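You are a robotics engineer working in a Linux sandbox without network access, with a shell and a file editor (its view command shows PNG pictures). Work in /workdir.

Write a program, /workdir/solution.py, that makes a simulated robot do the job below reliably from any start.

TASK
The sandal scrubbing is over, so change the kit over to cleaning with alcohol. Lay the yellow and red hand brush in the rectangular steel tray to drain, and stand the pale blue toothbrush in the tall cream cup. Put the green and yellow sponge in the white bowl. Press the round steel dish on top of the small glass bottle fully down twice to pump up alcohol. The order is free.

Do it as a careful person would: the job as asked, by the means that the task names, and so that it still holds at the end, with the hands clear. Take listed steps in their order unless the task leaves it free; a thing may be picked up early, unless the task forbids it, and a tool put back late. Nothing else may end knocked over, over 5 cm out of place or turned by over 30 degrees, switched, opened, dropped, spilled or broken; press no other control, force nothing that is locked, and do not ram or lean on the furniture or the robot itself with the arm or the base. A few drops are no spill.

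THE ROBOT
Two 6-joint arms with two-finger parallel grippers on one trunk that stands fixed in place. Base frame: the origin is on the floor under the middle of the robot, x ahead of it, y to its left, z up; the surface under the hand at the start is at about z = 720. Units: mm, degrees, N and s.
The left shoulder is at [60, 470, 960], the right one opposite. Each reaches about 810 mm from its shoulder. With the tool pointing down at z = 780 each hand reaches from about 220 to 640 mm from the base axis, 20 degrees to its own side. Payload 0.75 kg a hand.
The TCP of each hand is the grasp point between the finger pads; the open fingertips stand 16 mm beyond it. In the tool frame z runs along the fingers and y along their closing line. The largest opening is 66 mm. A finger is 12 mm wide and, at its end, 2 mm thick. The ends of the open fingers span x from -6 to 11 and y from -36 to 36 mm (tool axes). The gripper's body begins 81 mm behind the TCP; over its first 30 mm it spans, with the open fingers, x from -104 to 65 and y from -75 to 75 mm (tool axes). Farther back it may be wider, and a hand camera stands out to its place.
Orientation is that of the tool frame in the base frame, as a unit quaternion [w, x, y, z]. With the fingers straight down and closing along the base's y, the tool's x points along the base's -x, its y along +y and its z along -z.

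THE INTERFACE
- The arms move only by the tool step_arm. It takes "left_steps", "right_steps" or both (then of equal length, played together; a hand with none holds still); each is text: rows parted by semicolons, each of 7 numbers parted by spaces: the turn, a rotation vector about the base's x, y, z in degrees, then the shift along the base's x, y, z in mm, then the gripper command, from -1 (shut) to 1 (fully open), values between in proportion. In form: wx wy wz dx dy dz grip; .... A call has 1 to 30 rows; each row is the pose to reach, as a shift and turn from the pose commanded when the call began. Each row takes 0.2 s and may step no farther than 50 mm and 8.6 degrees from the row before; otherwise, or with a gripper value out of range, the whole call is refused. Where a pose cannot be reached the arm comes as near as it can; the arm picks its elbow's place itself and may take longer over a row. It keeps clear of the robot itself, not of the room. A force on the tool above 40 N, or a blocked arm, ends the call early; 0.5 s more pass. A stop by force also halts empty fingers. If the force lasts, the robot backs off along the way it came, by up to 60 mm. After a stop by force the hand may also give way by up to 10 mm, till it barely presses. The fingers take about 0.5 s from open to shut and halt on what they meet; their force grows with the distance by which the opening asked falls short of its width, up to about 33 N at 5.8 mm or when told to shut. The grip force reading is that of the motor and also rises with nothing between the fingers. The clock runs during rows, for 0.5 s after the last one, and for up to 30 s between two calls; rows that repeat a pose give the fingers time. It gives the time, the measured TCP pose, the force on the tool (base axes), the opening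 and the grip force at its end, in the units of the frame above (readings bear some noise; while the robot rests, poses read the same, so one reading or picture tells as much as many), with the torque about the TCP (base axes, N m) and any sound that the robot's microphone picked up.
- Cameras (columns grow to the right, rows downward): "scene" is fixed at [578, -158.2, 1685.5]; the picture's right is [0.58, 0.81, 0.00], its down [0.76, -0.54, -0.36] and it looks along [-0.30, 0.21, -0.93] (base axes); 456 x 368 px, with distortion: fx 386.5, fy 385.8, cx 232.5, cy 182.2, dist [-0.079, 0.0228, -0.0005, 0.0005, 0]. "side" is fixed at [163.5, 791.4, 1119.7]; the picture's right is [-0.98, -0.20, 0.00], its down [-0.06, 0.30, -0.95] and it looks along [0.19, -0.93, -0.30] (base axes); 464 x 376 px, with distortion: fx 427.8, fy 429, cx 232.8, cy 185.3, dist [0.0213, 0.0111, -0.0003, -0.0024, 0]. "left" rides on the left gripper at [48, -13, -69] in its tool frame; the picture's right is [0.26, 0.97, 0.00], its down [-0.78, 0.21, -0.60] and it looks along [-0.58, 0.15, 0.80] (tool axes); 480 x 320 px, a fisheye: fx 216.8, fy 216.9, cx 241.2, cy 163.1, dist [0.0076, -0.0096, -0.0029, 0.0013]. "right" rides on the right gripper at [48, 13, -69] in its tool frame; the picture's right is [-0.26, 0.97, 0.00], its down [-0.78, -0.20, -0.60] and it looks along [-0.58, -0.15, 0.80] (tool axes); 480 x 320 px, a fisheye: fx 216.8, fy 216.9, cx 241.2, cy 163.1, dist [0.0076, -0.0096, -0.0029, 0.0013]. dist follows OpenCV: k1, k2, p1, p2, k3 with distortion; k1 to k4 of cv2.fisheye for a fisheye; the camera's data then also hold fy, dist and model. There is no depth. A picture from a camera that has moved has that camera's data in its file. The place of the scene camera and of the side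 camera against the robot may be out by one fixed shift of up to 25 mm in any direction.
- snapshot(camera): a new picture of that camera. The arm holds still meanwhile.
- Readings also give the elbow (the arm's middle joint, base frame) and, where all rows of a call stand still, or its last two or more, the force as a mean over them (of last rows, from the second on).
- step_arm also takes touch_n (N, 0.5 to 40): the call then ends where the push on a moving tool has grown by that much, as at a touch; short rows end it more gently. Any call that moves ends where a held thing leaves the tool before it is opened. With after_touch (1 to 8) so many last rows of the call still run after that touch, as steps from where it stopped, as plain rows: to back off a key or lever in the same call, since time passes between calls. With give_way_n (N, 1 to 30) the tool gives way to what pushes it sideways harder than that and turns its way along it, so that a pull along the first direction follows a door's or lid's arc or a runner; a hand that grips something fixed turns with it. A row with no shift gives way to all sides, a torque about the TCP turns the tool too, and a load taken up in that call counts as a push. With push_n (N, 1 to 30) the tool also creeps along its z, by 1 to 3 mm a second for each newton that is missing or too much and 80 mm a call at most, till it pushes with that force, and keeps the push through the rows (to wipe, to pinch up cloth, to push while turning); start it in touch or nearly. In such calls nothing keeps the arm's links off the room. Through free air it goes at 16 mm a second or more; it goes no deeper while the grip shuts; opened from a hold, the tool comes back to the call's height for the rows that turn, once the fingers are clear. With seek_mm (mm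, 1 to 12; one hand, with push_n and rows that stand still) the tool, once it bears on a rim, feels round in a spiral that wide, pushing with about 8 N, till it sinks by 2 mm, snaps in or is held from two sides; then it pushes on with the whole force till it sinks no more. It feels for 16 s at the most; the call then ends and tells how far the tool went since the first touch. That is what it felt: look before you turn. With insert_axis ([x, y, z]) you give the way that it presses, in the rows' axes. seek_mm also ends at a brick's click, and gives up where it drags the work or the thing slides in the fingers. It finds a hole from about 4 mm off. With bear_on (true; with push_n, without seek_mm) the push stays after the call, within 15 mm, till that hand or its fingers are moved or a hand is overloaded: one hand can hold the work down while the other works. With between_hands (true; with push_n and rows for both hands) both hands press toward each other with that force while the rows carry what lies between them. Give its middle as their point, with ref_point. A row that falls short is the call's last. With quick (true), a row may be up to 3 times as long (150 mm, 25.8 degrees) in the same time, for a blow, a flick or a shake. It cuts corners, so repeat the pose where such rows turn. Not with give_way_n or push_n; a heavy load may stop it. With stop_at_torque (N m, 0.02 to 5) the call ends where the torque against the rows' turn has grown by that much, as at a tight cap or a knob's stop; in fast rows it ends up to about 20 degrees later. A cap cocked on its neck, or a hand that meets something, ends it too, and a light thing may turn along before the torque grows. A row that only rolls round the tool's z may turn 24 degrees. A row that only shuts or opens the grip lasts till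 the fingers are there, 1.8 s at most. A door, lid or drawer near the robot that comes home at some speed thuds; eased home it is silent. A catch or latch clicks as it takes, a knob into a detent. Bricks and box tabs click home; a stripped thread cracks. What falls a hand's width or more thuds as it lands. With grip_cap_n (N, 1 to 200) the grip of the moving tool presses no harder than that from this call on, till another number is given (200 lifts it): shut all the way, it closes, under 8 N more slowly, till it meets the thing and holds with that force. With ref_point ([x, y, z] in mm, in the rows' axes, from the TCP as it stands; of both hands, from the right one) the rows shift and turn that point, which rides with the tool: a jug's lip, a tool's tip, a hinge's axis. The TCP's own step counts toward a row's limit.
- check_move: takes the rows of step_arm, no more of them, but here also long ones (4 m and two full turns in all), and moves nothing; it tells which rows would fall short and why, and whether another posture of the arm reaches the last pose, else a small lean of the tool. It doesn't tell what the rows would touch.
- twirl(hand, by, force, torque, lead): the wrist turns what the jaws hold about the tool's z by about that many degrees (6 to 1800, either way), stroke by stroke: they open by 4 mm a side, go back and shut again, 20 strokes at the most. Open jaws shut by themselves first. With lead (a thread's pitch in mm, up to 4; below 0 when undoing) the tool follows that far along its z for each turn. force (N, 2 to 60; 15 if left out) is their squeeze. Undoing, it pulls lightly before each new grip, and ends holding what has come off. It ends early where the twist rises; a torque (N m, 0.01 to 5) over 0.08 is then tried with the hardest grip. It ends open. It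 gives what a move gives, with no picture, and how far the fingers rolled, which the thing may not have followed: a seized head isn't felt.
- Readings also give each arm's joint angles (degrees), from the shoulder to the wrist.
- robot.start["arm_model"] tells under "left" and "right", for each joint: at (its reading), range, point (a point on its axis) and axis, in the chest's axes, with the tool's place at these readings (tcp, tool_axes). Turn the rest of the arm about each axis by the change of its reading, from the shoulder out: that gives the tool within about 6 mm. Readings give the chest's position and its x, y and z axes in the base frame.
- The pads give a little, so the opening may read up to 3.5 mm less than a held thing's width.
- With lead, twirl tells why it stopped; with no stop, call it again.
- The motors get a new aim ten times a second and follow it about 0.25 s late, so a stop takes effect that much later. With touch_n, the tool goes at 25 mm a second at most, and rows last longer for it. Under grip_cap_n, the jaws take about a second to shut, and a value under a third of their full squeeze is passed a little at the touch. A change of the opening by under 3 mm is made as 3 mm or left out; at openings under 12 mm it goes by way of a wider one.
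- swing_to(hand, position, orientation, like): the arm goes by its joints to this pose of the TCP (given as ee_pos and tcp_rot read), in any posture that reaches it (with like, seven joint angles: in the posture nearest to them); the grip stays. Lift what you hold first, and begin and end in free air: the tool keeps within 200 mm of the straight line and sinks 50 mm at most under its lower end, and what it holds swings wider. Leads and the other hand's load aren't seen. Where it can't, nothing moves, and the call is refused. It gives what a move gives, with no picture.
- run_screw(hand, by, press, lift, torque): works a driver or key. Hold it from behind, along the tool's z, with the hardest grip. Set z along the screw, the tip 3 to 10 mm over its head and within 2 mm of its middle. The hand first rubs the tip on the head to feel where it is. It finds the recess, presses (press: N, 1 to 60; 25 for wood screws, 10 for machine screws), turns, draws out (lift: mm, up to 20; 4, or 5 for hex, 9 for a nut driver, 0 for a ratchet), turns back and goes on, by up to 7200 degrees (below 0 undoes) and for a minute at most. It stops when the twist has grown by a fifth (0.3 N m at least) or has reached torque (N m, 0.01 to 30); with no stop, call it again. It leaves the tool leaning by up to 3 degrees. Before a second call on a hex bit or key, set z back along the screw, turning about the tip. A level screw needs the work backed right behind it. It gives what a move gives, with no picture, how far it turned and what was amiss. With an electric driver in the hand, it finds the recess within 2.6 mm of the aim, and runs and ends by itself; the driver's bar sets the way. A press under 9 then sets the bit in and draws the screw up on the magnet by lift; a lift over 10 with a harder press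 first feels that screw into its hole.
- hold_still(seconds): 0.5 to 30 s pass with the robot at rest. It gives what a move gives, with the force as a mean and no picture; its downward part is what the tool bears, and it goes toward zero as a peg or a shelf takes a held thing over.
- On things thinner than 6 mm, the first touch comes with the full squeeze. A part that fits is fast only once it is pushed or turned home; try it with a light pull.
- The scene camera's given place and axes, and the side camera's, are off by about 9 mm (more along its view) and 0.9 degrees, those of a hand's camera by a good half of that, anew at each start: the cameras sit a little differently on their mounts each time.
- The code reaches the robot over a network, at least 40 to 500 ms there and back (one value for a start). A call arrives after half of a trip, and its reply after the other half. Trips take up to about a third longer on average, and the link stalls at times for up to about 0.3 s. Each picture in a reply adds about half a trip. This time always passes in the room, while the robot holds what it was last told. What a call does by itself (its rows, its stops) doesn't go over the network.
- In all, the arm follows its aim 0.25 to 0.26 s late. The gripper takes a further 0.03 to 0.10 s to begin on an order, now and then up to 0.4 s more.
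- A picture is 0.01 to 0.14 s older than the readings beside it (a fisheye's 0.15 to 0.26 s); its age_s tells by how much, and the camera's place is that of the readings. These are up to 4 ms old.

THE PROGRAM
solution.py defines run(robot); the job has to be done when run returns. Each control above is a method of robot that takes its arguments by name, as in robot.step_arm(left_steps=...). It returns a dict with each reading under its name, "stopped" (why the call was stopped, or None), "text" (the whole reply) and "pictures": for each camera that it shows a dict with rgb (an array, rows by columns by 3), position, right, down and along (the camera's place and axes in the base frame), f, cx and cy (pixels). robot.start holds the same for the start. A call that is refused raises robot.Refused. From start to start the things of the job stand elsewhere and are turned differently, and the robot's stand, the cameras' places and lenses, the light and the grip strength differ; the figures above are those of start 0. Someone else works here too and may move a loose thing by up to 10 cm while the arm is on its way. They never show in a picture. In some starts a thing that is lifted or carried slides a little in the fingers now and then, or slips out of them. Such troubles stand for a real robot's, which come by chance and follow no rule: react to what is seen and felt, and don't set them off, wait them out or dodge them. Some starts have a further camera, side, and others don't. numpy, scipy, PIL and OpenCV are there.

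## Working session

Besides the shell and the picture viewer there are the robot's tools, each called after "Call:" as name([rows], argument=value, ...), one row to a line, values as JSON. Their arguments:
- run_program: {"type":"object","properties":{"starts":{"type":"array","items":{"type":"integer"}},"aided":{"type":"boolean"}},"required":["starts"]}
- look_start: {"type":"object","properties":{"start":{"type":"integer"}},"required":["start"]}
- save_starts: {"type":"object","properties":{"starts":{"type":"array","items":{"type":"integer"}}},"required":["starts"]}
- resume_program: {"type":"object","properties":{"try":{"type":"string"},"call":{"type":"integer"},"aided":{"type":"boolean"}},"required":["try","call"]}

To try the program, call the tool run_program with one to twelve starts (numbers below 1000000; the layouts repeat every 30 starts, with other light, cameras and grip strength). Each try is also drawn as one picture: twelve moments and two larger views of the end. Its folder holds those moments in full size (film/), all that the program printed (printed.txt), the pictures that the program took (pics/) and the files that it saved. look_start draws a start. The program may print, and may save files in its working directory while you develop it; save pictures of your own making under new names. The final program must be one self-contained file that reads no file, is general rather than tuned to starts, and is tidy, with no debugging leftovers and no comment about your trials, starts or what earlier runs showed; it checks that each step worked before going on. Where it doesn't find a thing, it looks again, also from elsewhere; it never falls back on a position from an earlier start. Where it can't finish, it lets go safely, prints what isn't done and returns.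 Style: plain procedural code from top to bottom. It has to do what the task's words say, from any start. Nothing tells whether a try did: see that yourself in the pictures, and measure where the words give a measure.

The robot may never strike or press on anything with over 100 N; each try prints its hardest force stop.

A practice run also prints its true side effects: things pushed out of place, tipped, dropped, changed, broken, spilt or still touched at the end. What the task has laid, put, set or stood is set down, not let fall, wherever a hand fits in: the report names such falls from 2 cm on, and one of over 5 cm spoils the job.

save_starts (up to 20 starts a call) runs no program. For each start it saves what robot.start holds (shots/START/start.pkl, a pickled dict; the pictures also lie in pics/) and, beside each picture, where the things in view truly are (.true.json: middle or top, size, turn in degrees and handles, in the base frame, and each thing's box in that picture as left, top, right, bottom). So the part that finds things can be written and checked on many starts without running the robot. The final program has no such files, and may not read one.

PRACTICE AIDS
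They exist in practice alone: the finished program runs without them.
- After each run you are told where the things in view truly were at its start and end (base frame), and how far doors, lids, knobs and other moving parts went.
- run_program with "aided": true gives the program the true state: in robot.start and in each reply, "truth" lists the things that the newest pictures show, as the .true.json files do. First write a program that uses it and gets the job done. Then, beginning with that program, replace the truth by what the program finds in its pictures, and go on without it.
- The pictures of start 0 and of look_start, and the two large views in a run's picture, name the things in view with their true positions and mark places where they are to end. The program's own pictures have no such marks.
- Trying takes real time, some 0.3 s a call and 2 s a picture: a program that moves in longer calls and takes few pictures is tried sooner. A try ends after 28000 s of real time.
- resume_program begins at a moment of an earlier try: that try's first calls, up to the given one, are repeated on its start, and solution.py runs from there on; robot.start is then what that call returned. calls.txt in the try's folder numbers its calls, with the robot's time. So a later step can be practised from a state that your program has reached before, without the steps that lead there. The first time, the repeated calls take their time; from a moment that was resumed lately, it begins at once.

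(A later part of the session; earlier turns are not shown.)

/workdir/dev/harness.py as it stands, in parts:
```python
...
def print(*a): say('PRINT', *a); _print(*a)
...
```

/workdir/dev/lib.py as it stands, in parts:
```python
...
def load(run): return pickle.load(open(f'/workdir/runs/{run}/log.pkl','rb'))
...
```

```bash
cd /workdir && cat src/d_motion.py src/e_tasks.py
```

```text
# ---------------------------------------------------------------- moving the soft arms

GIVE = np.array([0.3, 0.38, 0.2, 0.7, 0.38, 2.0])  # degrees that each joint yields per N m


def levers(hand, q):
    """For each joint, the tool's shift in metres and its turn for one radian."""
    place, axes = forward(hand, q)
    moved = [forward(hand, q + change) for change in np.eye(6) * 0.01]
    return np.array([np.r_[(p - place) / 1000 / np.radians(0.01), rotvec(a @ axes.T) / 0.01] for p, a in moved])


def force(hand):
    reading = state["reading"]
    return np.array(reading.get(hand + "_mean force", reading[hand + "_ft_force"]), float)


def torques(hand):
    """What the motors give beyond the arm's weight."""
    q = joints(hand)
    lever = forward(hand, q)[1][:, 2] * HAND_LENGTH / 1000
    return -levers(hand, q) @ np.r_[force(hand), state["reading"][hand + "_moment"] - np.cross(lever, force(hand))]


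def friction(q, change):
    """The torques that it takes to move the joints on by this change."""
    reach = UPPER_ARM * np.sin(np.radians(q[1] + ARM_BEND)) + FOREARM * np.sin(np.radians(q[1] + q[2]))
    shoulder = 0.3 + 0.0034 * reach if change[1] > 0 else 0.35 + 0.007 * reach
    elbow = (1.7 if change[2] > 0 else 2.1) * np.sin(np.radians(q[1] + q[2]))
    return np.array([0.35, shoulder, elbow, 0.09, 0.33, 0.04]) * np.clip(change / 0.08, -1, 1)


def command(hand, aims, **options):
    """Sends joint aims as rows of poses, starting from the aim that the motors' torques show."""
    last = joints(hand) + GIVE * torques(hand)
    poses = [forward(hand, last)]
    for aim in aims:
        place, axes = forward(hand, aim)
        count = int(max(np.linalg.norm(place - poses[-1][0]) / 44, np.linalg.norm(rotvec(axes @ poses[-1][1].T)) / 7.5))
        poses += [forward(hand, q) for q in np.linspace(last, aim, count + 2)[1:]]
        last = aim
    grip = state["opening"][hand] / 33 - 1
    for first in range(0, len(poses) - 1, 30):
        (origin, frame), *part = poses[first:first + 31]
        rows = [[*rotvec(axes @ frame.T), *(place - origin), grip] for place, axes in part]
        text = ";".join(" ".join(f"{number:.3f}" for number in row) for row in rows)
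        note(state["robot"].step_arm(**{hand + "_steps": text}, **options))
        if state["reading"]["stopped"]:
            return False
    return True


def follow(hand, path):
    """Takes the joints along a list of readings, allowing for their friction; then eases off."""
    drag = [GIVE * friction(q, q - before) for q, before in zip(path, [joints(hand), *path])]
    aims = [q + lead for q, lead in zip(path, drag)]
    return command(hand, aims + [aims[-1]] + [path[-1] + 0.6 * drag[-1]] * 2)


def trace(hand, poses, step):
    """Moves the tool straight from pose to pose, by at most this many millimetres a row."""
    path = []
    for (start, frame), (place, axes) in zip([tool_pose(hand), *poses], poses):
        turn = rotvec(axes @ frame.T)
        count = 1 + int(max(np.linalg.norm(place - start) / step, np.linalg.norm(turn) / min(step, 6)))
        path += [joints_for(hand, start + (place - start) * t, rot(turn * t) @ frame)
                 for t in np.arange(1, count + 1) / count]
    return follow(hand, path)


def line(hand, place, axes, step=25.0):
    return trace(hand, [(place, axes)], step)


def settle(hand, place, axes, tolerance=1.5, step=25.0):
    """Moves straight to a pose and corrects till the readings agree; the shoulder sticks on tiny moves."""
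    for _ in range(5):
        shift, turn = place - tool_pose(hand)[0], rotvec(axes @ tool_pose(hand)[1].T)
        if np.linalg.norm(shift) < tolerance and np.linalg.norm(turn) < 1 + tolerance:
            return True
        change = joints_for(hand, place, axes) - joints(hand)
        if abs(change[1]) < 0.55 and np.abs(change).max() < 3:
            weights = np.array([1, 1, 1, 0.07, 0.07, 0.07])
            others = (levers(hand, joints(hand)) * weights * np.array([[1], [0], [1], [1], [1], [1]])).T
            change = np.linalg.lstsq(others, np.r_[np.degrees(shift / 1000), turn] * weights, rcond=None)[0]
            follow(hand, [joints(hand) + change])
        else:
            line(hand, place, axes, step)
    return np.linalg.norm(tool_pose(hand)[0] - place) < 3 * tolerance


def set_opening(hand, opening, **options):
    """Opens or shuts the fingers where the tool stands."""
    state["opening"][hand] = float(opening)
    command(hand, [joints(hand) + 0.5 * GIVE * torques(hand)] * 5, **options)


# ---------------------------------------------------------------- keeping clear

def box(low, high, step=13.0):
    """Points on the faces of a box."""
    ticks = [np.linspace(a, b, 2 + int((b - a) / step)) for a, b in zip(low, high)]
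    points = np.stack(np.meshgrid(*ticks), -1).reshape(-1, 3)
    return points[((points == low) | (points == high)).any(1)]


BODY = np.vstack([box((-25, -75, -105), (30, 75, -81)), box((30, -25, -90), (66, 25, -67)),
                  box((-110, -25, -135), (-30, 25, -92))])
FINGER = np.vstack([np.linspace(a, b, 4) for a, b in zip(*[
    [[x, y, z] for z, x0, x1, y0, y1 in cuts for x in (x0, (x0 + x1) / 2, x1) for y in (y0, y1)]
    for cuts in (FINGER_CUTS[:-1], FINGER_CUTS[1:])])])
PLATFORM = (200.0, 835.0)  # front edge and top of the robot's own stand


def hand_points(opening):
    finger = FINGER + [0, opening / 2, 0]
    return np.vstack([BODY, finger, finger * [1, -1, 1]])


def distance_to(name, points):
    """How far points lie outside the room that a thing takes up."""
    length, breadth, radius, height = BULK[name]
    pose = where(name)
    corner = np.abs((points[:, :2] - pose[:2]) @ rot([0, 0, pose[2]])[:2, :2]) - [length - radius, breadth - radius]
    beside = np.linalg.norm(corner.clip(0), axis=1) + corner.max(1).clip(max=0) - radius
    above = points[:, 2] - TABLE - height - (95 if name == "cup" and "toothbrush" in state["stowed"] else 0)
    return np.hypot(beside.clip(0), above.clip(0)) + np.maximum(beside, above).clip(max=0)


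def clearance(points, ignored):
    """The least distance of these points from the robot's stand and from the things, but for the ignored ones."""
    gaps = [np.maximum(points[:, 0] - PLATFORM[0], points[:, 2] - PLATFORM[1])]
    gaps += [distance_to(name, points) for name in state["known"] - set(ignored)]
    return float(np.min(gaps))


def carried_points(hand):
    """Points on the hand and on what it holds, in the tool's frame."""
    points = hand_points(max(width(hand), state["opening"][hand]))
    if state["held"][hand]:
        place, axes = state["grasp"][hand]
        points = np.vstack([points, (bulk_points(state["held"][hand], np.zeros(3)) - UP * TABLE - place) @ axes])
    return points


def safe_height(points, axes):
    """The tool's height at which all these points pass over everything."""
    return TABLE + (215 if "toothbrush" in state["stowed"] else 130) - (points @ axes[2]).min()


def raised(points, place, axes):
    return np.r_[place[:2], max(place[2], safe_height(points, axes))]


def rise(hand):
    """Lifts the tool straight up till it is clear of everything."""
    place, axes = tool_pose(hand)
    top = raised(carried_points(hand), place, axes)
    if top[2] > place[2] + 8:
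        line(hand, top, axes)


def travel(hand, place, axes, tolerance=3.0):
    """Takes the tool to a pose by way of a safe height, the wrist turning the way its joints allow."""
    start, frame = tool_pose(hand)
    if np.linalg.norm((place - start)[:2]) > 20 or np.linalg.norm(rotvec(axes @ frame.T)) > 15:
        rise(hand)
        points = carried_points(hand)
        start, top = tool_pose(hand)[0], raised(points, place, axes)
        first, last = joints(hand), joints_for(hand, top, axes)
        count = 1 + int(max(np.linalg.norm(top - start) / 32, np.abs(last - first).max() / 6.5))
        error, path = state["mean"][SLOT[hand]], []
        for t in np.arange(1, count) / count:
            middle, turned = forward(hand, first + (last - first) * t + error[:6])
            middle[2] = start[2] + (top[2] - start[2]) * t
            path.append(joints_for(hand, raised(points, middle, turned), turned))
        if not follow(hand, path + [last]):
            raise Trouble(f"the {hand} arm was stopped on its way")
        if top[2] > place[2] + 8:
            settle(hand, top, axes, 4.0)
    return settle(hand, place, axes, tolerance)


def park(hand):
    travel(hand, np.array([300.0, -420 * SIDE[hand], 1020.0]), DOWN, 25.0)


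def strain(hand, place, axes, points, ignored):
    """How ill a pose suits a hand: by its joints' limits, there and at a safe height, and by what is near."""
    angles = np.array([joints_for(hand, at, axes) for at in (place, raised(points, place, axes))])
    room = min((angles - LIMITS[:, 0]).min(), (LIMITS[:, 1] - angles).min())
    if room < 0:
        return np.inf
    points = place + points @ axes.T
    gap = min(clearance(points, ignored), points[:len(BODY), 2].min() - TABLE - 30)
    return 0.05 * max(15 - room, 0) ** 2 + 0.2 * max(18 - gap, 0) ** 2


# ---------------------------------------------------------------- finding things

def survey(wanted):
    """Looks over the table from one place after another till these things are found."""
    for x, z, tilt, yaw in ((320, 1030, -6, 0), (430, 1020, 0, 0), (340, 990, 0, 70), (450, 990, 0, -70)):
        for hand in HANDS:
            if state["held"][hand] or (set(wanted) <= state["known"] and len(state["outlines"][hand]) > 2):
                continue
            axes = rot([0, tilt, 0]) @ rot([0, 0, yaw * SIDE[hand]]) @ DOWN
            for y in (70, 200, 330):
                place = np.array([x, -y * SIDE[hand], z])
                if reachable(hand, place, axes):
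                    travel(hand, place, axes, 25.0)
                    look(hand)
            park(hand)
    return set(wanted) <= state["known"]


# ---------------------------------------------------------------- choosing how to hold and to set down

GOAL = {"sponge": "bowl", "brush": "tray", "toothbrush": "cup"}
# Where along each thing it may be held, the fingertips' height, the opening before and in the hold.
HOLD = {"sponge": dict(along=(0,), height=8.0, opening=66.0, widths=(5, 62)),
        "brush": dict(along=(12, 25), height=7.0, opening=52.0, widths=(22, 38)),
        "toothbrush": dict(along=(18,), height=1.0, opening=30.0, widths=(2.5, 14))}


def frame_of(name):
    pose = where(name)
    return np.r_[pose[:2], TABLE], rot([0, 0, pose[2]])


def combine(frame, pose):
    return frame[0] + frame[1] @ pose[0], frame[1] @ pose[1]


def grasps(name):
    """Tool poses in the thing's own frame, each with how little it is liked."""
    hold = HOLD[name]
    pitches = range(-10, 36, 9) if name == "toothbrush" else range(-20, 21, 10)
    for along, flip, pitch, roll in product(hold["along"], (0, 180), pitches, (0, -6, 6, -12, 12)):
        axes = rot([roll, 0, 0]) @ rot([0, pitch, 0]) @ rot([0, 0, flip]) @ DOWN
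        height = hold["height"] + 6 * abs(axes[2, 0]) + hold["opening"] / 2 * abs(axes[2, 1])
        liked = 17 if name == "toothbrush" else 0
        yield (0.1 * (along - hold["along"][0]) + 0.01 * (pitch - liked) ** 2 + 0.15 * roll ** 2,
               (np.array([along, 0, height]) - axes @ TIP, axes))


def rests(name):
    """Poses in which the thing may be let go, in the frame of what it goes into, each with how little it is liked."""
    if name == "brush":
        for yaw, shift in product((0, 180), (27,)):
            axes = rot([0, 0, yaw]) @ rot([0, 2, 0])
            yield 0.0, (axes @ [-shift, 0, 0] + UP * 3.5, axes)
    elif name == "sponge":
        for yaw, pitch, roll in product(range(0, 360, 20), (0, -12, 12, -24, 24), (0, -10, 10)):
            axes = rot([0, 0, yaw]) @ rot([0, pitch, 0]) @ rot([roll, 0, 0])
            yield 0.02 * pitch ** 2 + 0.06 * roll ** 2, (UP * 32 - axes @ (UP * 16), axes)
    else:
        for yaw, lean, spin in product(range(0, 360, 15), (20, 12), (0, -25, 25)):
            axes = rot([0, 0, yaw]) @ rot([0, lean - 90, 0]) @ rot([spin, 0, 0])
            yield 0.2 * (20 - lean) + 0.004 * spin ** 2, (UP * 10 - 12 * heading(yaw) - axes @ [-88, 0, 4], axes)


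def best_rest(hand, name, grasp, bound=np.inf):
    """The best pose in which this hand can let the thing go, if it is better than the bound."""
    points = hand_points(HOLD[name]["opening"])
    frame, best = frame_of(GOAL[name]), (bound, None)
    for cost, rest in rests(name):
        if cost < best[0]:
            place, axes = combine(combine(frame, rest), grasp)
            if reachable(hand, place + UP * (BULK[GOAL[name]][3] + 20), axes):
                cost += strain(hand, place, axes, points, (name, GOAL[name]))
                cost += 0.002 * np.degrees(np.arccos(-axes[2, 2])) ** 2
                best = min(best, (cost, rest), key=lambda choice: choice[0])
    return best


def best_grasp(name):
    """The hand and the grasp with which the thing is best taken and set down."""
    points = hand_points(HOLD[name]["opening"])
    choices = [(cost + strain(hand, *combine(frame_of(name), grasp), points, (name,)), hand, grasp)
               for hand in HANDS for cost, grasp in grasps(name)]
    best = (np.inf, None, None)
    for cost, hand, grasp in sorted(choices, key=lambda choice: choice[0])[:40]:
        if cost < best[0]:
            more, rest = best_rest(hand, name, grasp, best[0] - cost)
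            if rest:
                best = (cost + more, hand, grasp)
    if not best[1]:
        raise Trouble(f"no hand can take the {name} to the {GOAL[name]}")
    say('plan', name, best[1], best[0], best[2][0], rotvec(best[2][1] @ DOWN.T))
    return best[1:]


# ---------------------------------------------------------------- taking and setting down

def pick(name):
    """Takes a thing up; gives the hand that holds it."""
    hand, grasp = best_grasp(name)
    park(OTHER[hand])
    set_opening(hand, HOLD[name]["opening"])
    for height in (110, 60, 36, 0):
        place, axes = combine(frame_of(name), grasp)
        travel(hand, place + UP * height, axes, 3.0 if height > 40 else 0.8)
        seen = look(hand)
        say(name, height, name in seen, 'off', (tool_pose(hand)[0] - combine(frame_of(name), grasp)[0]) @ frame_of(name)[1], force(hand))
    (origin, frame), (place, axes) = frame_of(name), tool_pose(hand)
    state["grasp"][hand] = ((place - origin) @ frame * [1, 0, 1] + (grasp[0] * [0, 1, 0]), frame.T @ axes)
    set_opening(hand, 0, grip_cap_n=6 if name == "sponge" else 200)
    state["held"][hand] = name
    state["known"].discard(name)
    say('width', width(hand), state["reading"][hand + "_grasp_force"])
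    look(hand)
    rise(hand)
    say('width', width(hand), state["reading"][hand + "_grasp_force"])
    look(hand)
    return hand


def put(hand, name):
    goal = GOAL[name]
    cost, rest = best_rest(hand, name, state["grasp"][hand])
    say('rest', cost, rest[0], rotvec(rest[1]))
    for height in (BULK[goal][3] + 50, BULK[goal][3] + 10, 0):
        place, axes = combine(combine(frame_of(goal), rest), state["grasp"][hand])
        travel(hand, place + UP * height, axes, 2.0)
        seen = look(hand)
        say(goal, height, goal in seen, 'off', tool_pose(hand)[0] - place, force(hand), width(hand))
        state["robot"].snapshot(camera="scene")
    set_opening(hand, HOLD[name]["opening"])
    look(hand)
    state["held"][hand] = None
    place, axes = tool_pose(hand)
    line(hand, place - 45 * axes[:, 2], axes, 12)
    state["stowed"].add(name)
    rise(hand)
    look(hand)


def run(robot):
    begin(robot)
    survey(THINGS)
    for name in GOAL:
        put(pick(name), name)
    for hand in HANDS:
        park(hand)
```

```bash
cd /workdir && cat dev/harness.py dev/lib.py dev/pv.py dev/says.py dev/exp2.py dev/exp4.py
```

```text
# ---- development only
import pickle, traceback, time
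np.set_printoptions(suppress=True, linewidth=200, precision=1)
LOG = []
class Proxy:
    def __init__(self, robot): self.r = robot; self.start = robot.start; self.Refused = robot.Refused; LOG.append(('start', {}, robot.start))
    def __getattr__(self, name):
        def call(**k):
            out = getattr(self.r, name)(**k); LOG.append((name, k, out))
            if out.get('stopped'): say('STOPPED', out['stopped'])
            for l in out.get('text', '').split('\n'):
                if 'sound' in l or 'hear' in l: say('SOUND', l)
            return out
        return call
def ncalls(): return sum(e[0] not in ('start', 'say', 'est', 'ckpt') for e in LOG)
def say(*a):
    t = f'[{ncalls()}] ' + ' '.join(str(np.round(x, 1)) if isinstance(x, (float, np.ndarray)) else str(x) for x in a); LOG.append(('say', t, None))
import copy
def ckpt(tag=''):
    LOG.append(('ckpt', ncalls(), copy.deepcopy({k: v for k, v in state.items() if k != 'robot'}))); say('CKPT', tag)
def restore(robot, run, n):
    state.update([e[2] for e in pickle.load(open(f'/workdir/runs/{run}/log.pkl', 'rb')) if e[0] == 'ckpt' and e[1] == n][-1]); state['robot'] = robot
_look = look
def look(hand, *a):
    known = set(state['known']); before = {n: where(n) for n in known}
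    out = _look(hand, *a)
    LOG.append(('est', hand, dict(mean=state['mean'].copy(), cam=camera_pose(hand), tool=tool_pose(hand), seen=out, known=set(state['known']), held=dict(state['held']), grasp=dict(state['grasp']))))
    if known - state['known']: say('LOST', known - state['known'])
    for n in known & state['known']:
        d = where(n) - before[n]
        if np.linalg.norm(d[:2]) > 12: say('JUMP', n, d)
    return out
_follow = follow
def follow(hand, path, *a, **k):
    q, t = joints(hand), torques(hand); out = _follow(hand, path, *a, **k)
    LOG.append(('est', 'follow', dict(hand=hand, q=q, t=t, path=np.array(path), q1=joints(hand), t1=torques(hand)))); return out
_run = run
_print = print
def print(*a): say('PRINT', *a); _print(*a)
def run(robot):
    t = time.time()
    try: (experiment if 'experiment' in globals() else _run)(Proxy(robot))
    except BaseException: _print(traceback.format_exc()[-900:]); say(traceback.format_exc())
    finally:
        say('real time', round(time.time() - t)); pickle.dump(LOG, open('log.pkl', 'wb'))
import sys,pickle,glob,time; sys.path.insert(0,'/workdir/dev')
from mont import mont
exec(''.join(open(f).read() for f in sorted(glob.glob('/workdir/src/[a-z]_*.py'))))
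np.set_printoptions(suppress=True,linewidth=200,precision=1)
def say(*a): print(*[np.round(x,1) if isinstance(x,(float,np.ndarray)) else x for x in a])
def ckpt(*a): pass
def load(run): return pickle.load(open(f'/workdir/runs/{run}/log.pkl','rb'))
def calls(L): return [e for e in L if e[0] not in ('say','est','ckpt')]
NM={'yellow hand brush':'brush','steel dish for used swabs':'tray','pale blue toothbrush':'toothbrush','cream brush cup':'cup','sponge':'sponge','white bowl':'bowl','steel pump dish':'pump'}
# pv.py run cols scale id... : montage of the pictures of these calls, or of ranges a-b
import sys,pickle,cv2,numpy as np; sys.path.insert(0,'dev')
from mont import mont
L=[e for e in pickle.load(open(sys.argv[1]+'/log.pkl','rb')) if e[0] not in ('say','est','ckpt')]; ims=[]; lab=[]
for a in sys.argv[4:]:
    lo,hi=(a.split('-')+[a])[:2]
    for k in range(int(lo),min(int(hi)+1,len(L))):
        for c,p in L[k][2].get('pictures',{}).items():
            ims.append((255*(p['rgb'][...,::-1]/255.)**.7).astype(np.uint8)); lab.append(f'{k} {c}')
mont(ims,'view/a.png',int(sys.argv[2]),float(sys.argv[3]),lab)
import sys,pickle,glob
for run in sys.argv[1:]:
    print('==',run)
    for e in pickle.load(open(run+'/log.pkl','rb')):
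        if e[0]=='say': print(e[1])
def hook_pose(side, y, z, roll):
    axes = rot([-side * roll, 0, 0]) @ DOWN
    tip = TIP + [0, side * 33, 0]
    return np.array([0, side * y, z]) - axes @ tip, axes
def experiment(robot):
    begin(robot); h = 'right'
    for y in (-70, -200):
        travel(h, np.array([320., y, 1030]), rot([0, -6, 0]) @ DOWN, 25); look(h)
    if where('sponge')[2] > 90: state['mean'][SLOT['sponge'][2]] -= 180
    travel(h, *combine(frame_of('sponge'), hook_pose(1, 33, 120, 0))); look(h)
    ckpt()
    for side, roll, push in ((1, 12, 4), (-1, 12, 4), (1, 12, 8), (-1, 12, 8)):
        for z in (60, 42):
            travel(h, *combine(frame_of('sponge'), hook_pose(side, 38, z, roll)), 2.0); seen = look(h)
        F = frame_of('sponge'); p0 = where('sponge')
        settle(h, *combine(F, hook_pose(side, 38, 24, roll)), 1.0, 5); robot.snapshot(camera=h)
        trace(h, [combine(F, hook_pose(side, *a)) for a in ((31, 24, roll), (31 - push, 24, 0), (30 - push, 17, 0))], 1.2)
        seen = look(h)
        say(side, roll, push, 'sponge' in seen, 'moved', (np.r_[where('sponge')[:2] - p0[:2], 0]) @ F[1], where('sponge')[2] - p0[2], 'tool', (tool_pose(h)[0] - F[0]) @ F[1], force(h))
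        line(h, tool_pose(h)[0] + 50 * UP, tool_pose(h)[1], 6); state['known'].add('sponge'); look(h)
def experiment(robot):
    begin(robot); h = 'right'
    for y in (-150, -330):
        travel(h, np.array([320., y, 1030]), rot([0, -6, 0]) @ DOWN, 25); look(h)
    set_opening(h, 0)
    def over(z): return np.r_[where('pump')[:2], 819 + z] - DOWN @ TIP, DOWN
    for z in (110, 55, 30):
        travel(h, *over(z), 2.0); say(z, look(h), where('pump'))
    ckpt()
    settle(h, *over(8), 1.0); robot.snapshot(camera=h)
    q = joints_for(h, *over(-3)); drag = friction(q, q - joints(h))
    for F in (0, 3, 6, 9, 12, 16, 20, 25, 30, 35):
        aim = q + GIVE * (drag + levers(h, q)[:, 2] * -F)
        command(h, [aim] * 4)
        say(F, 'tip', tool_pose(h)[0] + tool_pose(h)[1] @ TIP - np.r_[where('pump')[:2], 819], 'F', force(h), 'M', np.round(state['reading'][h + '_moment'], 2).tolist(), rotvec(tool_pose(h)[1] @ DOWN.T))
        if F in (0, 12, 25, 35): robot.snapshot(camera=h)
        if state['reading']['stopped']: break
    settle(h, *over(10), 3, 5); say('up', tool_pose(h)[0] + tool_pose(h)[1] @ TIP - np.r_[where('pump')[:2], 819])
    settle(h, *over(40), 3); look(h); say(where('pump'))
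```

View /workdir/start0/pics/000_scene.png

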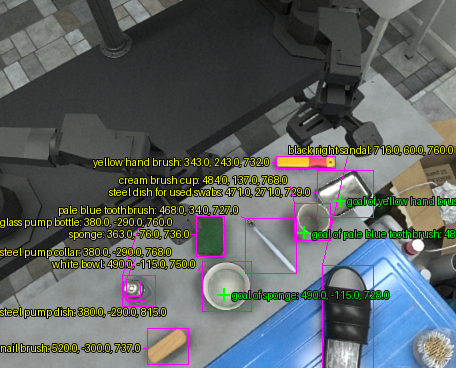

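```bash
cd /workdir && ls runs/005_start0 runs/005_start0/film && cat runs/005_start0/printed.txt | head -30; python3 dev/says.py runs/005_start0; cat shots/0/pics/000_scene.true.json | head -80; cat dev/mont.py
```

```text
runs/005_start0:
calls.txt
film
film.png
log.pkl
pics
printed.txt
solution.py

runs/005_start0/film:
00_0s.png
01_21s.png
02_51s.png
03_70s.png
04_87s.png
05_100s.png
06_120s.png
07_149s.png
08_164s.png
09_198s.png
10_242s.png
11_263s.png
== runs/005_start0
[21] plan sponge right 0.3 [ 4.  0. 24.] [0. 0. 0.]
[27] sponge 110 True off [  0.6   2.  109.6] [-5.4 -7.6  2.5]
[29] sponge 60 True off [-0.4 -1.3 62.6] [-2.6 -2.5  3.3]
[35] sponge 36 True off [ 0.3  0.1 35.6] [ 4.1  6.9 -4. ]
[41] LOST {'sponge'}
[41] sponge 0 False off [-0.6 -1.   4.4] [-10.6 -14.2   4.8]
[42] width 50.4 3.8
[44] STOPPED stopped in row 6 (right hand): the held thing left the tool; the commanded pose is now the measured one
[44] width 29.4 0.1
[45] rest 0.1 [ 0.  0. 16.] [  0.   0. 180.]
[51] bowl 109 True off [ -0.5   0.8 107.8] [19.2 15.8  1.1] 0.0
[57] bowl 69 True off [ 0.5  1.3 68.4] [ 9.9  7.9 -0.7] 0.0
[63] bowl 0 False off [ 1.  -1.  -0.8] [ 4.2  3.7 -1.2] 0.0
[69] plan brush left 0.0 [16.  0. 23.] [0. 0. 0.]
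[76] brush 110 True off [  0.5   0.3 111. ] [ 5.4 -3.7  5. ]
[78] brush 60 True off [ 0.7  1.5 61.6] [-2.2  1.9  3.9]
[82] brush 36 True off [-0.5 -1.  35.9] [-6.8  5.9  1.6]
[88] brush 0 True off [0.  1.1 0.8] [-4.8  1.8  3.4]
[89] width 29.0 32.4
[91] width 29.0 33.5
[92] rest 0.0 [-27.    0.    4.4] [0. 2. 0.]
[97] LOST {'tray'}
[97] tray 68 False off [-0.3  1.1 68. ] [-1.5  2.2  2.2] 29.0
[100] tray 28 False off [-0.8  0.6 28.4] [-2.3 -0.2  3.5] 29.0
[107] tray 0 False off [ 0.7 -0.5  2.6] [-5.9  4.4  5.2] 28.8
[113] plan toothbrush left 5.5 [28.6  0.  16.3] [ 0. 26.  0.]
[120] toothbrush 110 True off [  2.   -1.8 108. ] [-2.   4.6  3.7]
[123] toothbrush 60 True off [-0.5 -0.2 62.2] [-5.8  9.4  3.4]
[129] JUMP toothbrush [-90.  -15.1   1. ]
[129] toothbrush 36 True off [-93.6  -4.5  34.6] [-4.8  6.8  3. ]
[137] toothbrush 0 True off [0.9 2.2 2.2] [-1.4  6.3  5.3]
[138] width 8.0 32.9
[140] width 8.0 33.3
[141] rest 3.8 [21.9  0.  91.3] [  0. -70.   0.]
[148] cup 145 False off [ -0.6  -2.2 144.3] [ 4.  -5.1 -2.7] 8.0
[154] cup 105 False off [ -0.1   0.4 105.1] [-0.3  1.1 -0.1] 8.0
[158] LOST {'cup'}
[158] cup 0 False off [-0.9  0.9 -0. ] [-9.8  9.8  4.5] 8.0
[165] real time 417
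{"time_s": 0.0, "things": [{"name": "yellow hand brush", "centre": [343.0, 243.0, 732.0], "size": [155.0, 32.0, 24.0], "yaw": -127.0, "tilt": 0, "foot_top_z": [720.0, 744.0], "box": [276, 156, 335, 168]}, {"name": "steel dish for used swabs", "centre": [471.0, 271.0, 729.0], "size": [130.0, 90.0, 18.0], "yaw": -97.0, "tilt": 0, "foot_top_z": [720.0, 738.0], "box": [317, 170, 373, 217]}, {"name": "pale blue toothbrush", "centre": [468.0, 34.0, 727.0], "size": [177.0, 12.0, 15.0], "yaw": -173.0, "tilt": 0, "foot_top_z": [720.0, 735.0], "box": [245, 218, 296, 273]}, {"name": "cream brush cup", "centre": [484.0, 137.0, 768.0], "size": [76.0, 74.0, 95.0], "yaw": 28.0, "tilt": 0, "foot_top_z": [720.0, 815.0], "box": [294, 203, 330, 240]}, {"name": "sponge", "centre": [363.0, -76.0, 736.0], "corners": [[417.0, -76.0, 737.0], [342.0, -26.0, 749.0], [309.0, -76.0, 723.0], [384.0, -126.0, 723.0]], "top_z": 752.0, "box": [196, 216, 224, 256]}, {"name": "white bowl", "centre": [490.0, -115.0, 750.0], "size": [110.0, 108.0, 59.0], "yaw": 178.0, "tilt": 0, "foot_top_z": [720.0, 779.0], "box": [202, 261, 251, 311]}, {"name": "steel pump dish", "centre": [380.0, -290.0, 815.0], "handles": [[380.0, -290.0, 819.0]], "moves": "slides", "axis": [0.0, 0.0, -1.0], "now": -0.0, "shut_open": [0.0, 6.0], "box": [123, 281, 140, 296]}, {"name": "steel pump collar", "centre": [380.0, -290.0, 768.0], "size": [43.0, 43.0, 72.0], "yaw": -90.0, "tilt": 0, "foot_top_z": [732.0, 804.0], "box": [126, 279, 145, 300]}, {"name": "glass pump bottle", "centre": [380.0, -290.0, 760.0], "size": [54.0, 54.0, 80.0], "yaw": -90.0, "tilt": 0, "foot_top_z": [720.0, 800.0], "box": [122, 275, 155, 306]}, {"name": "nail brush", "centre": [520.0, -300.0, 737.0], "size": [95.0, 36.0, 34.0], "yaw": -90.0, "tilt": 0, "foot_top_z":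 [720.0, 754.0], "box": [147, 328, 188, 364]}, {"name": "black right sandal", "centre": [716.0, 60.0, 760.0], "size": [270.0, 108.0, 79.0], "yaw": 136.0, "tilt": 0, "foot_top_z": [720.0, 799.0], "box": [322, 265, 373, 377]}]}import cv2, numpy as np, sys, os
def mont(files, out, cols=3, scale=1.0, labels=None):
    ims=[cv2.imread(f) if isinstance(f,str) else f for f in files]
    ims=[cv2.resize(i,None,fx=scale,fy=scale,interpolation=cv2.INTER_CUBIC) for i in ims]
    h=max(i.shape[0] for i in ims); w=max(i.shape[1] for i in ims)
    rows=(len(ims)+cols-1)//cols
    M=np.zeros((rows*h,cols*w,3),np.uint8)
    for k,i in enumerate(ims):
        r,c=divmod(k,cols); M[r*h:r*h+i.shape[0],c*w:c*w+i.shape[1]]=i
        if labels: cv2.putText(M,str(labels[k]),(c*w+3,r*h+14),0,0.5,(0,255,255),1)
    cv2.imwrite(out,M)
```

```bash
cd /workdir && python3 dev/pv.py runs/005_start0 4 1.0 88-165 && python3 -c "
import cv2; print(cv2.imread('/workdir/view/a.png').shape)"
```

```text
(2576, 1920, 3)
```

View /workdir/view/a.png

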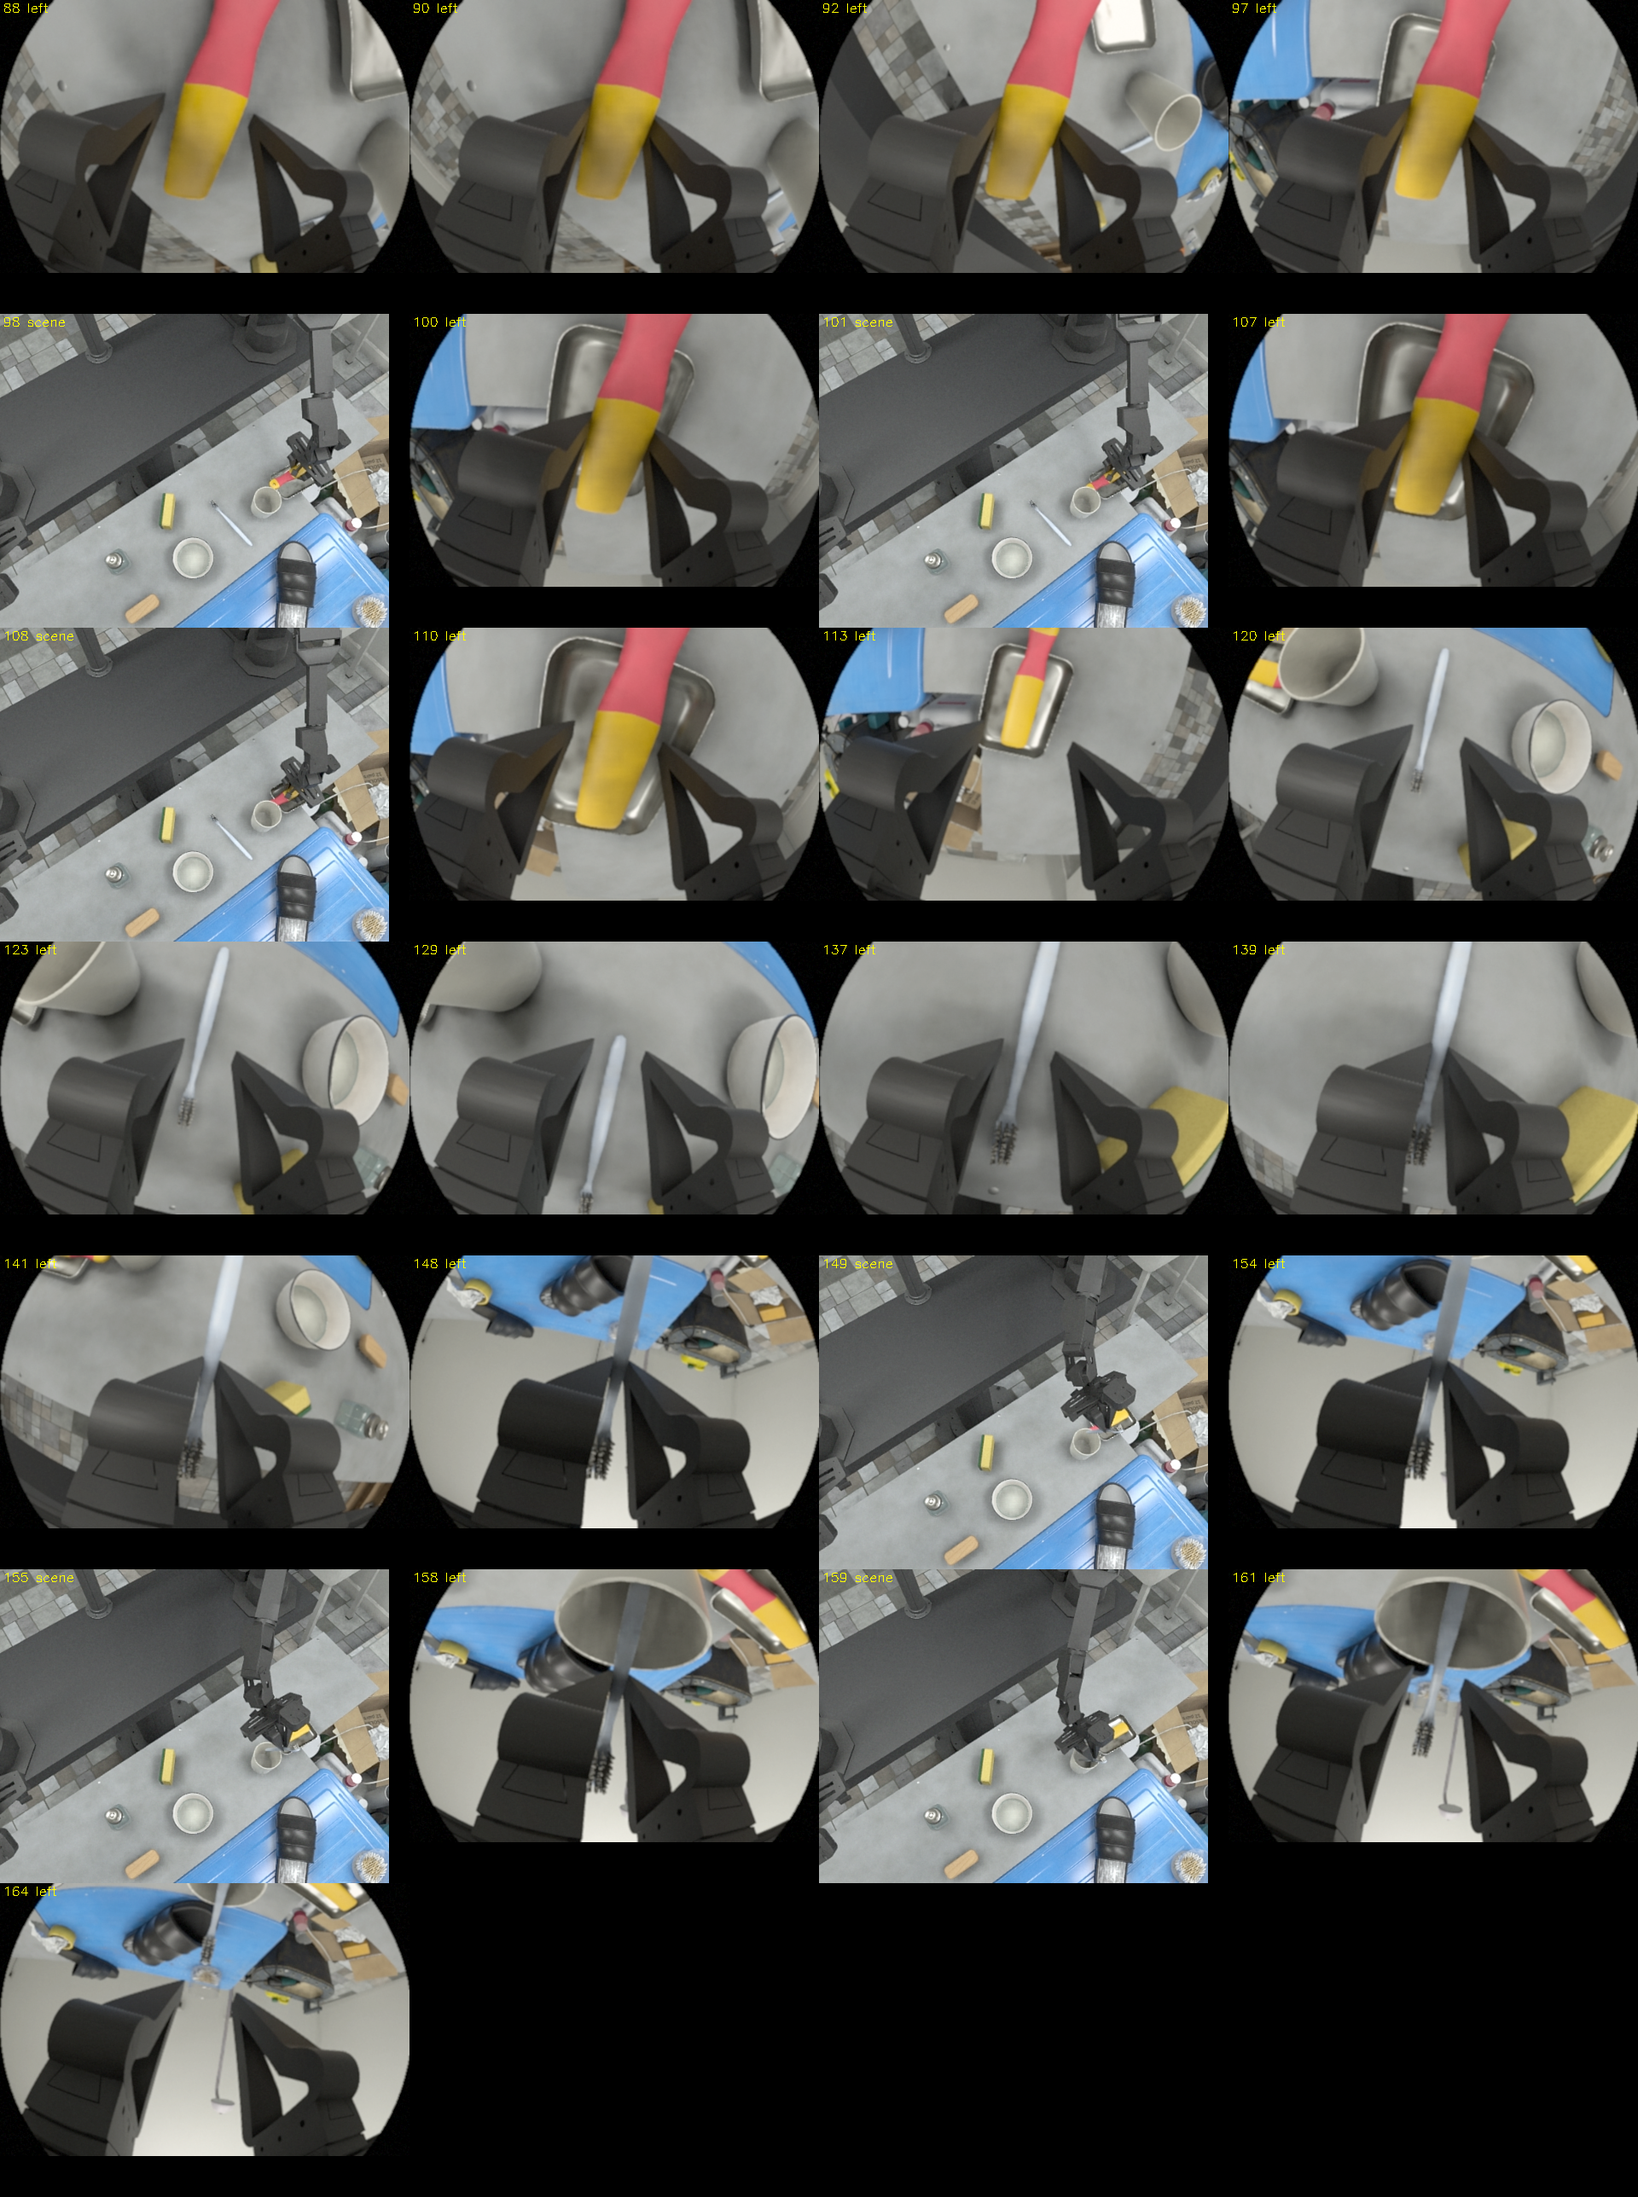

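```bash
cd /workdir && python3 dev/says.py runs/008_start0 runs/008_start3; cat dev/collect.py | head -40; cat dev/vtest3.py; ls runs/003_start1 runs/003_start1/pics | head -20; cat dev/data.py
```

```text
== runs/008_start0
[7] 110 {'pump', 'sponge', 'bowl', 'toothbrush'} [ 381.2 -291.7   -5.1]
[10] 55 {'pump', 'sponge', 'bowl', 'toothbrush'} [ 381.8 -292.    -4.8]
[13] 30 {'pump', 'sponge', 'bowl', 'toothbrush'} [ 381.9 -291.8   -4.5]
[13] CKPT 
[17] 0 tip [ 0.6  0.7 -0.3] F [0.3 1.1 9.6] M [-0.25, 0.31, -0.01] [ 0.2 -0.2  0. ]
[19] 3 tip [ 0.6  0.7 -0.7] F [ 2.2  1.8 12.7] M [-0.23, 0.31, 0.05] [ 0.2 -0.3  0. ]
[20] 6 tip [ 0.4  1.  -1. ] F [-2.4 -0.3 12.2] M [-0.11, 0.35, -0.07] [ 0.2 -0.3  0. ]
[21] 9 tip [ 0.8  0.5 -2.2] F [ 1.   2.7 15.9] M [-0.22, 0.3, 0.15] [ 0.2 -0.3  0. ]
[22] 12 tip [ 0.7  0.5 -2.5] F [-2.2 -0.3 14.7] M [0.25, -0.29, -0.02] [-0.1 -0.4  0. ]
[24] 16 tip [ 0.4  0.4 -3.3] F [-2.4  0.7 19.4] M [-0.08, -0.06, 0.04] [ 0.  -0.1  0. ]
[25] 20 tip [ 0.2  0.7 -4.1] F [ 7.   5.1 24.3] M [-0.08, 0.13, 0.05] [ 0.  -0.1  0.1]
[26] 25 tip [ 0.2  0.4 -5.9] F [ 6.9  5.6 30. ] M [-0.08, 0.31, -0.07] [-0.1 -0.2  0.3]
[28] 30 tip [-0.6  0.1 -5.9] F [-1.4  1.5 29.5] M [0.22, -0.54, 0.02] [-0.2  0.   0.3]
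[29] 35 tip [-0.6 -0.  -6.5] F [-3.2 -0.2 34.7] M [0.28, -0.49, 0.02] [-0.4  0.2  0.3]
[31] up [-2.3 -1.1  9.8]
[33] [ 382.  -292.    -4.1]
[33] real time 76
== runs/008_start3
[8] 110 {'bowl', 'pump', 'sponge'} [ 426.  -239.8   -0.2]
[11] 55 {'bowl', 'pump', 'sponge'} [ 425.5 -239.7   -0.1]
[13] 30 {'bowl', 'pump', 'sponge'} [ 425.4 -239.8    0.1]
[13] CKPT 
[17] 0 tip [-0.3  0.3 -1. ] F [-0.3 -1.6  8.9] M [-0.05, 0.19, 0.02] [ 0.1 -0.6  0.1]
[19] 3 tip [-0.5  0.2 -1.5] F [-11.2  -6.7   8.3] M [0.12, -0.31, 0.08] [ 0.3 -0.3 -0. ]
[20] 6 tip [-0.5  0.3 -1.9] F [-8.5 -5.7  9.2] M [0.29, -0.22, -0.08] [ 0.1 -0.2 -0. ]
[21] 9 tip [-0.2  0.4 -2.9] F [ 4.8  2.3 13.6] M [-0.14, 0.48, -0.02] [-0.1 -0.2 -0. ]
[22] 12 tip [-0.7  0.2 -4.5] F [-4.1 -1.9 14.7] M [0.11, -0.19, -0.01] [-0.1 -0.  -0. ]
[24] 16 tip [-0.8 -0.  -6. ] F [ 4.3  2.8 19.4] M [0.12, -0.29, -0.01] [ 0.1  0.2 -0. ]
[25] 20 tip [-0.6 -0.1 -6.3] F [-3.5 -2.6 20.3] M [0.37, -0.37, -0.03] [-0.2  0.4 -0.1]
[26] 25 tip [-0.6 -0.2 -6.5] F [13.8  8.1 33. ] M [-0.19, 0.55, -0.05] [-0.2  0.3 -0.1]
[28] STOPPED stopped in row 3 (right hand): the force on the tool passed its limit at 40 N (the readings are from after the stop); the commanded pose is now the measured one
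[28] 30 tip [-0.5 -1.4 -3.7] F [15.5  8.2 36.4] M [0.19, -0.21, -0.02] [-0.3  0.3 -0.4]
[31] up [-0.1 -0.6  9.5]
[33] [ 425.4 -239.5    0.2]
[33] real time 82
def run(robot):
    begin(robot); rng=np.random.default_rng(int(robot.start['left_ee_pos'][0]*10))
    park={h:np.array([300,-SIDE[h]*430,1050.]) for h in HANDS}
    for h in HANDS:
        swing(h,park[h],DOWN); snap(h,'park')
    snap('scene','park')
    T=dict(S['truth'])
    names={'left':['yellow hand brush','steel dish for used swabs','pale blue toothbrush','cream brush cup'],'right':['pale blue toothbrush','sponge','white bowl','steel pump dish']}
    for h in HANDS:
        for y in (280,100):
            p=np.array([350,-SIDE[h]*y,1050.]); swing(h,p,ry(15)@DOWN); snap(h,'survey')
        for n in names[h]:
            c=np.array(T[n]['centre'])
            for z in (960,860):
                for k in range(200):
                    d=c-SHOULDER[h]; d[2]=0; d/=np.linalg.norm(d)
                    R=rot(np.cross(d,[0,0,1])*rng.uniform(0,5+k*.2))@rz(rng.uniform(-130,130))@DOWN
                    p=np.array([c[0],c[1],z])+rng.normal(0,8,3)*[1,1,0]-R[:,2]*[1,1,0]*(z-c[2])*0.5
                    if ok(inverse(h,p,R)) and ok(inverse(h,p+[0,0,960-z],R)): break
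                else: continue
                swing(h,p+[0,0,960-z],R)
                if z<960: line(h,p,R)
                e=[]
                for k in range(2):
                    line(h,p,R); e.append(pose(h)[0]-p)
                print(h,n,z,np.round(e,1).tolist(),np.abs(joints(h)-inverse(h,*pose(h))).max().round(2))
                snap(h,n)
                if z<960: line(h,p+[0,0,960-z],R)
        swing(h,park[h],DOWN)
    dump()
import sys; sys.path.insert(0,'dev')
from vtest1 import *
inv={v:k for k,v in NM.items()}
_f=forget
def forget(slots,values,spread):
    if len(slots)==3:
        n=[k for k in THINGS if SLOT[k][0]==slots[0]][0]
        if n in state['known']: print('   MOVED',n,(values-where(n)).round(1))
    _f(slots,values,spread)
for run in RUNS[int(sys.argv[1])::2]:
    L=pickle.load(open(run+'/log.pkl','rb')); rb=Fake(); rb.start=L[0][1]; begin(rb); SH=shots(run); t0=time.time()
    for h in HANDS: calibrate_mount(h,[rb.start['pictures'][h]])
    print(run); miss=[]
    for s in SH:
        if s['cam']=='scene': continue
        note(s['r']); rb.pic=s['pic']; k=set(state['known']); seen=look(s['cam'])
        if k-state['known']: print('   LOST',k-state['known'],s['tag'])
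        if s['tag'] in NM and NM[s['tag']] not in seen: miss.append(NM[s['tag']])
    print('  missed',miss,'time',round(time.time()-t0))
    print('  ',{n:((where(n)-tpose(s['T'][inv[n]])+[0,0,SYMMETRY[n]/2])%[1e9,1e9,SYMMETRY[n] or 1e-9]-[0,0,SYMMETRY[n]/2]).round(1).tolist() if 0 else np.r_[where(n)[:2]-tpose(s['T'][inv[n]])[:2],((where(n)[2]-tpose(s['T'][inv[n]])[2]+90)%180-90)*bool(SYMMETRY[n])].round(1).tolist() for n in state['known']})
runs/003_start1:
calls.txt
film
film.png
log.pkl
pics
printed.txt
solution.py

runs/003_start1/pics:
000_left.json
000_left.png
000_right.json
000_right.png
000_scene.json
000_scene.png
000_side.json
000_side.png
002_left.json
002_left.png
import pickle,glob,numpy as np
def shots(run):
    L=pickle.load(open(run+'/log.pkl','rb')); T={t['name']:t for t in L[0][1].get('truth',[])}; out=[]
    for e in L[1:]:
        if e[0][0]=='snap':
            for t in e[1].get('truth',[]): T[t['name']]=t
            out.append(dict(cam=e[0][1],tag=e[0][2],pic=e[1]['pictures'][e[0][1]],r=e[2],T=dict(T),run=run))
    return out
RUNS=[f'runs/003_start{s}' for s in [1,2,6,7,9,10,11]]
```

```bash
cd /workdir && cat > dev/lay.py <<'E'
import json,glob,numpy as np
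NM={'yellow hand brush':'brush','steel dish for used swabs':'tray','pale blue toothbrush':'toothbrush','cream brush cup':'cup','sponge':'sponge','white bowl':'bowl','steel pump dish':'pump','nail brush':'nail'}
def layout(s):
    T={}
    for f in glob.glob(f'/workdir/shots/{s}/pics/*.true.json'):
        for t in json.load(open(f))['things']:
            if t['name'] in NM:
                y=t.get('yaw',0)
                if 'corners' in t:
                    c=np.array(t['corners'])[:,:2]; d=[c[(k+1)%4]-c[k] for k in range(4)]; d=min(d,key=lambda v:abs(np.linalg.norm(v)-90)); y=np.degrees(np.arctan2(d[1],d[0]))%180
                T[NM[t['name']]]=np.array([*t['centre'][:2],y])
    return T
if __name__=='__main__':
    for s in range(20):
        T=layout(s); print(s,' '.join(f"{n[:3]}{tuple(int(v) for v in T[n][:3 if n in('brush','tray','toothbrush','sponge') else 2])}".replace(' ','') for n in NM.values() if n in T))
E
python3 dev/lay.py
```

```text
0 bru(343,243,-127) tra(471,271,-97) too(468,34,-173) cup(484,137) spo(363,-76,146) bow(490,-115) pum(380,-290) nai(520,-300)
1 bru(331,124,-32) tra(410,310,-144) too(323,-26,-27) cup(505,16) spo(302,-220,160) bow(498,-184) pum(380,-340)
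2 bru(340,130,0) tra(310,242,71) too(339,26,-127) cup(506,192) spo(351,-170,171) bow(478,-127) pum(380,-290) nai(520,-300)
3 bru(455,229,93) tra(376,393,86) too(376,157,66) cup(540,217) spo(373,-144,141) bow(508,16) pum(430,-240) nai(570,-250)
4 bru(305,235,86) tra(494,341,-4) too(424,39,-86) cup(502,115) spo(361,-107,15) bow(548,-112) pum(430,-240)
5 bru(340,130,0) tra(355,234,-11) too(388,34,2) cup(497,226) spo(319,-106,87) bow(470,-126) pum(380,-290)
6 bru(332,44,165) tra(366,394,-40) too(376,234,21) cup(494,85) spo(292,-172,178) bow(487,-108) pum(380,-240) nai(520,-250)
7 bru(314,162,-144) tra(295,334,-2) too(373,72,7) cup(504,201) spo(323,-130,157) bow(461,-82) pum(380,-290) nai(520,-300)
8 bru(335,189,20) tra(328,327,51) too(357,-11,172) cup(499,133) spo(296,-102,25) bow(507,-150) pum(380,-290) nai(520,-300)
9 bru(309,168,44) tra(300,358,-130) too(307,-44,-2) cup(487,117) spo(303,-192,163) bow(475,-59) pum(380,-290) nai(520,-300)
10 bru(261,106,86) tra(316,250,-179) too(326,5,-94) cup(463,174) spo(283,-219,126) bow(452,-87) pum(380,-340) nai(520,-350)
11 bru(322,62,7) tra(429,233,173) too(318,0,-3) cup(506,12) spo(315,-61,7) bow(502,-228) pum(380,-340)
12 bru(390,180,0) tra(508,304,175) too(443,64,-106) cup(540,175) spo(335,-24,154) bow(566,-126) pum(430,-240) nai(570,-250)
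13 bru(340,130,0) tra(335,286,-54) too(425,4,-19) cup(482,256) spo(331,-142,27) bow(501,-144) pum(380,-290) nai(520,-300)
14 bru(340,130,0) tra(357,244,145) too(329,29,-46) cup(516,156) spo(329,-178,47) bow(504,-45) pum(380,-290) nai(520,-300)
15 bru(402,28,-175) tra(291,210,-59) too(371,-35,0) cup(469,202) spo(330,-216,134) bow(494,-191) pum(380,-340) nai(520,-350)
16 bru(340,80,0) tra(299,305,85) too(417,10,3) cup(461,233) spo(322,-92,1) bow(495,-95) pum(380,-340)
17 bru(333,223,-27) tra(367,358,-8) too(338,27,7) cup(499,124) spo(289,-69,33) bow(463,-129) pum(380,-290) nai(520,-300)
18 bru(405,224,-91) tra(298,316,55) too(265,75,106) cup(437,39) spo(284,-93,119) bow(432,-112) pum(380,-290) nai(520,-300)
19 bru(291,271,80) tra(451,328,177) too(321,122,-10) cup(490,120) spo(320,-14,167) bow(495,-14) pum(380,-240)
```

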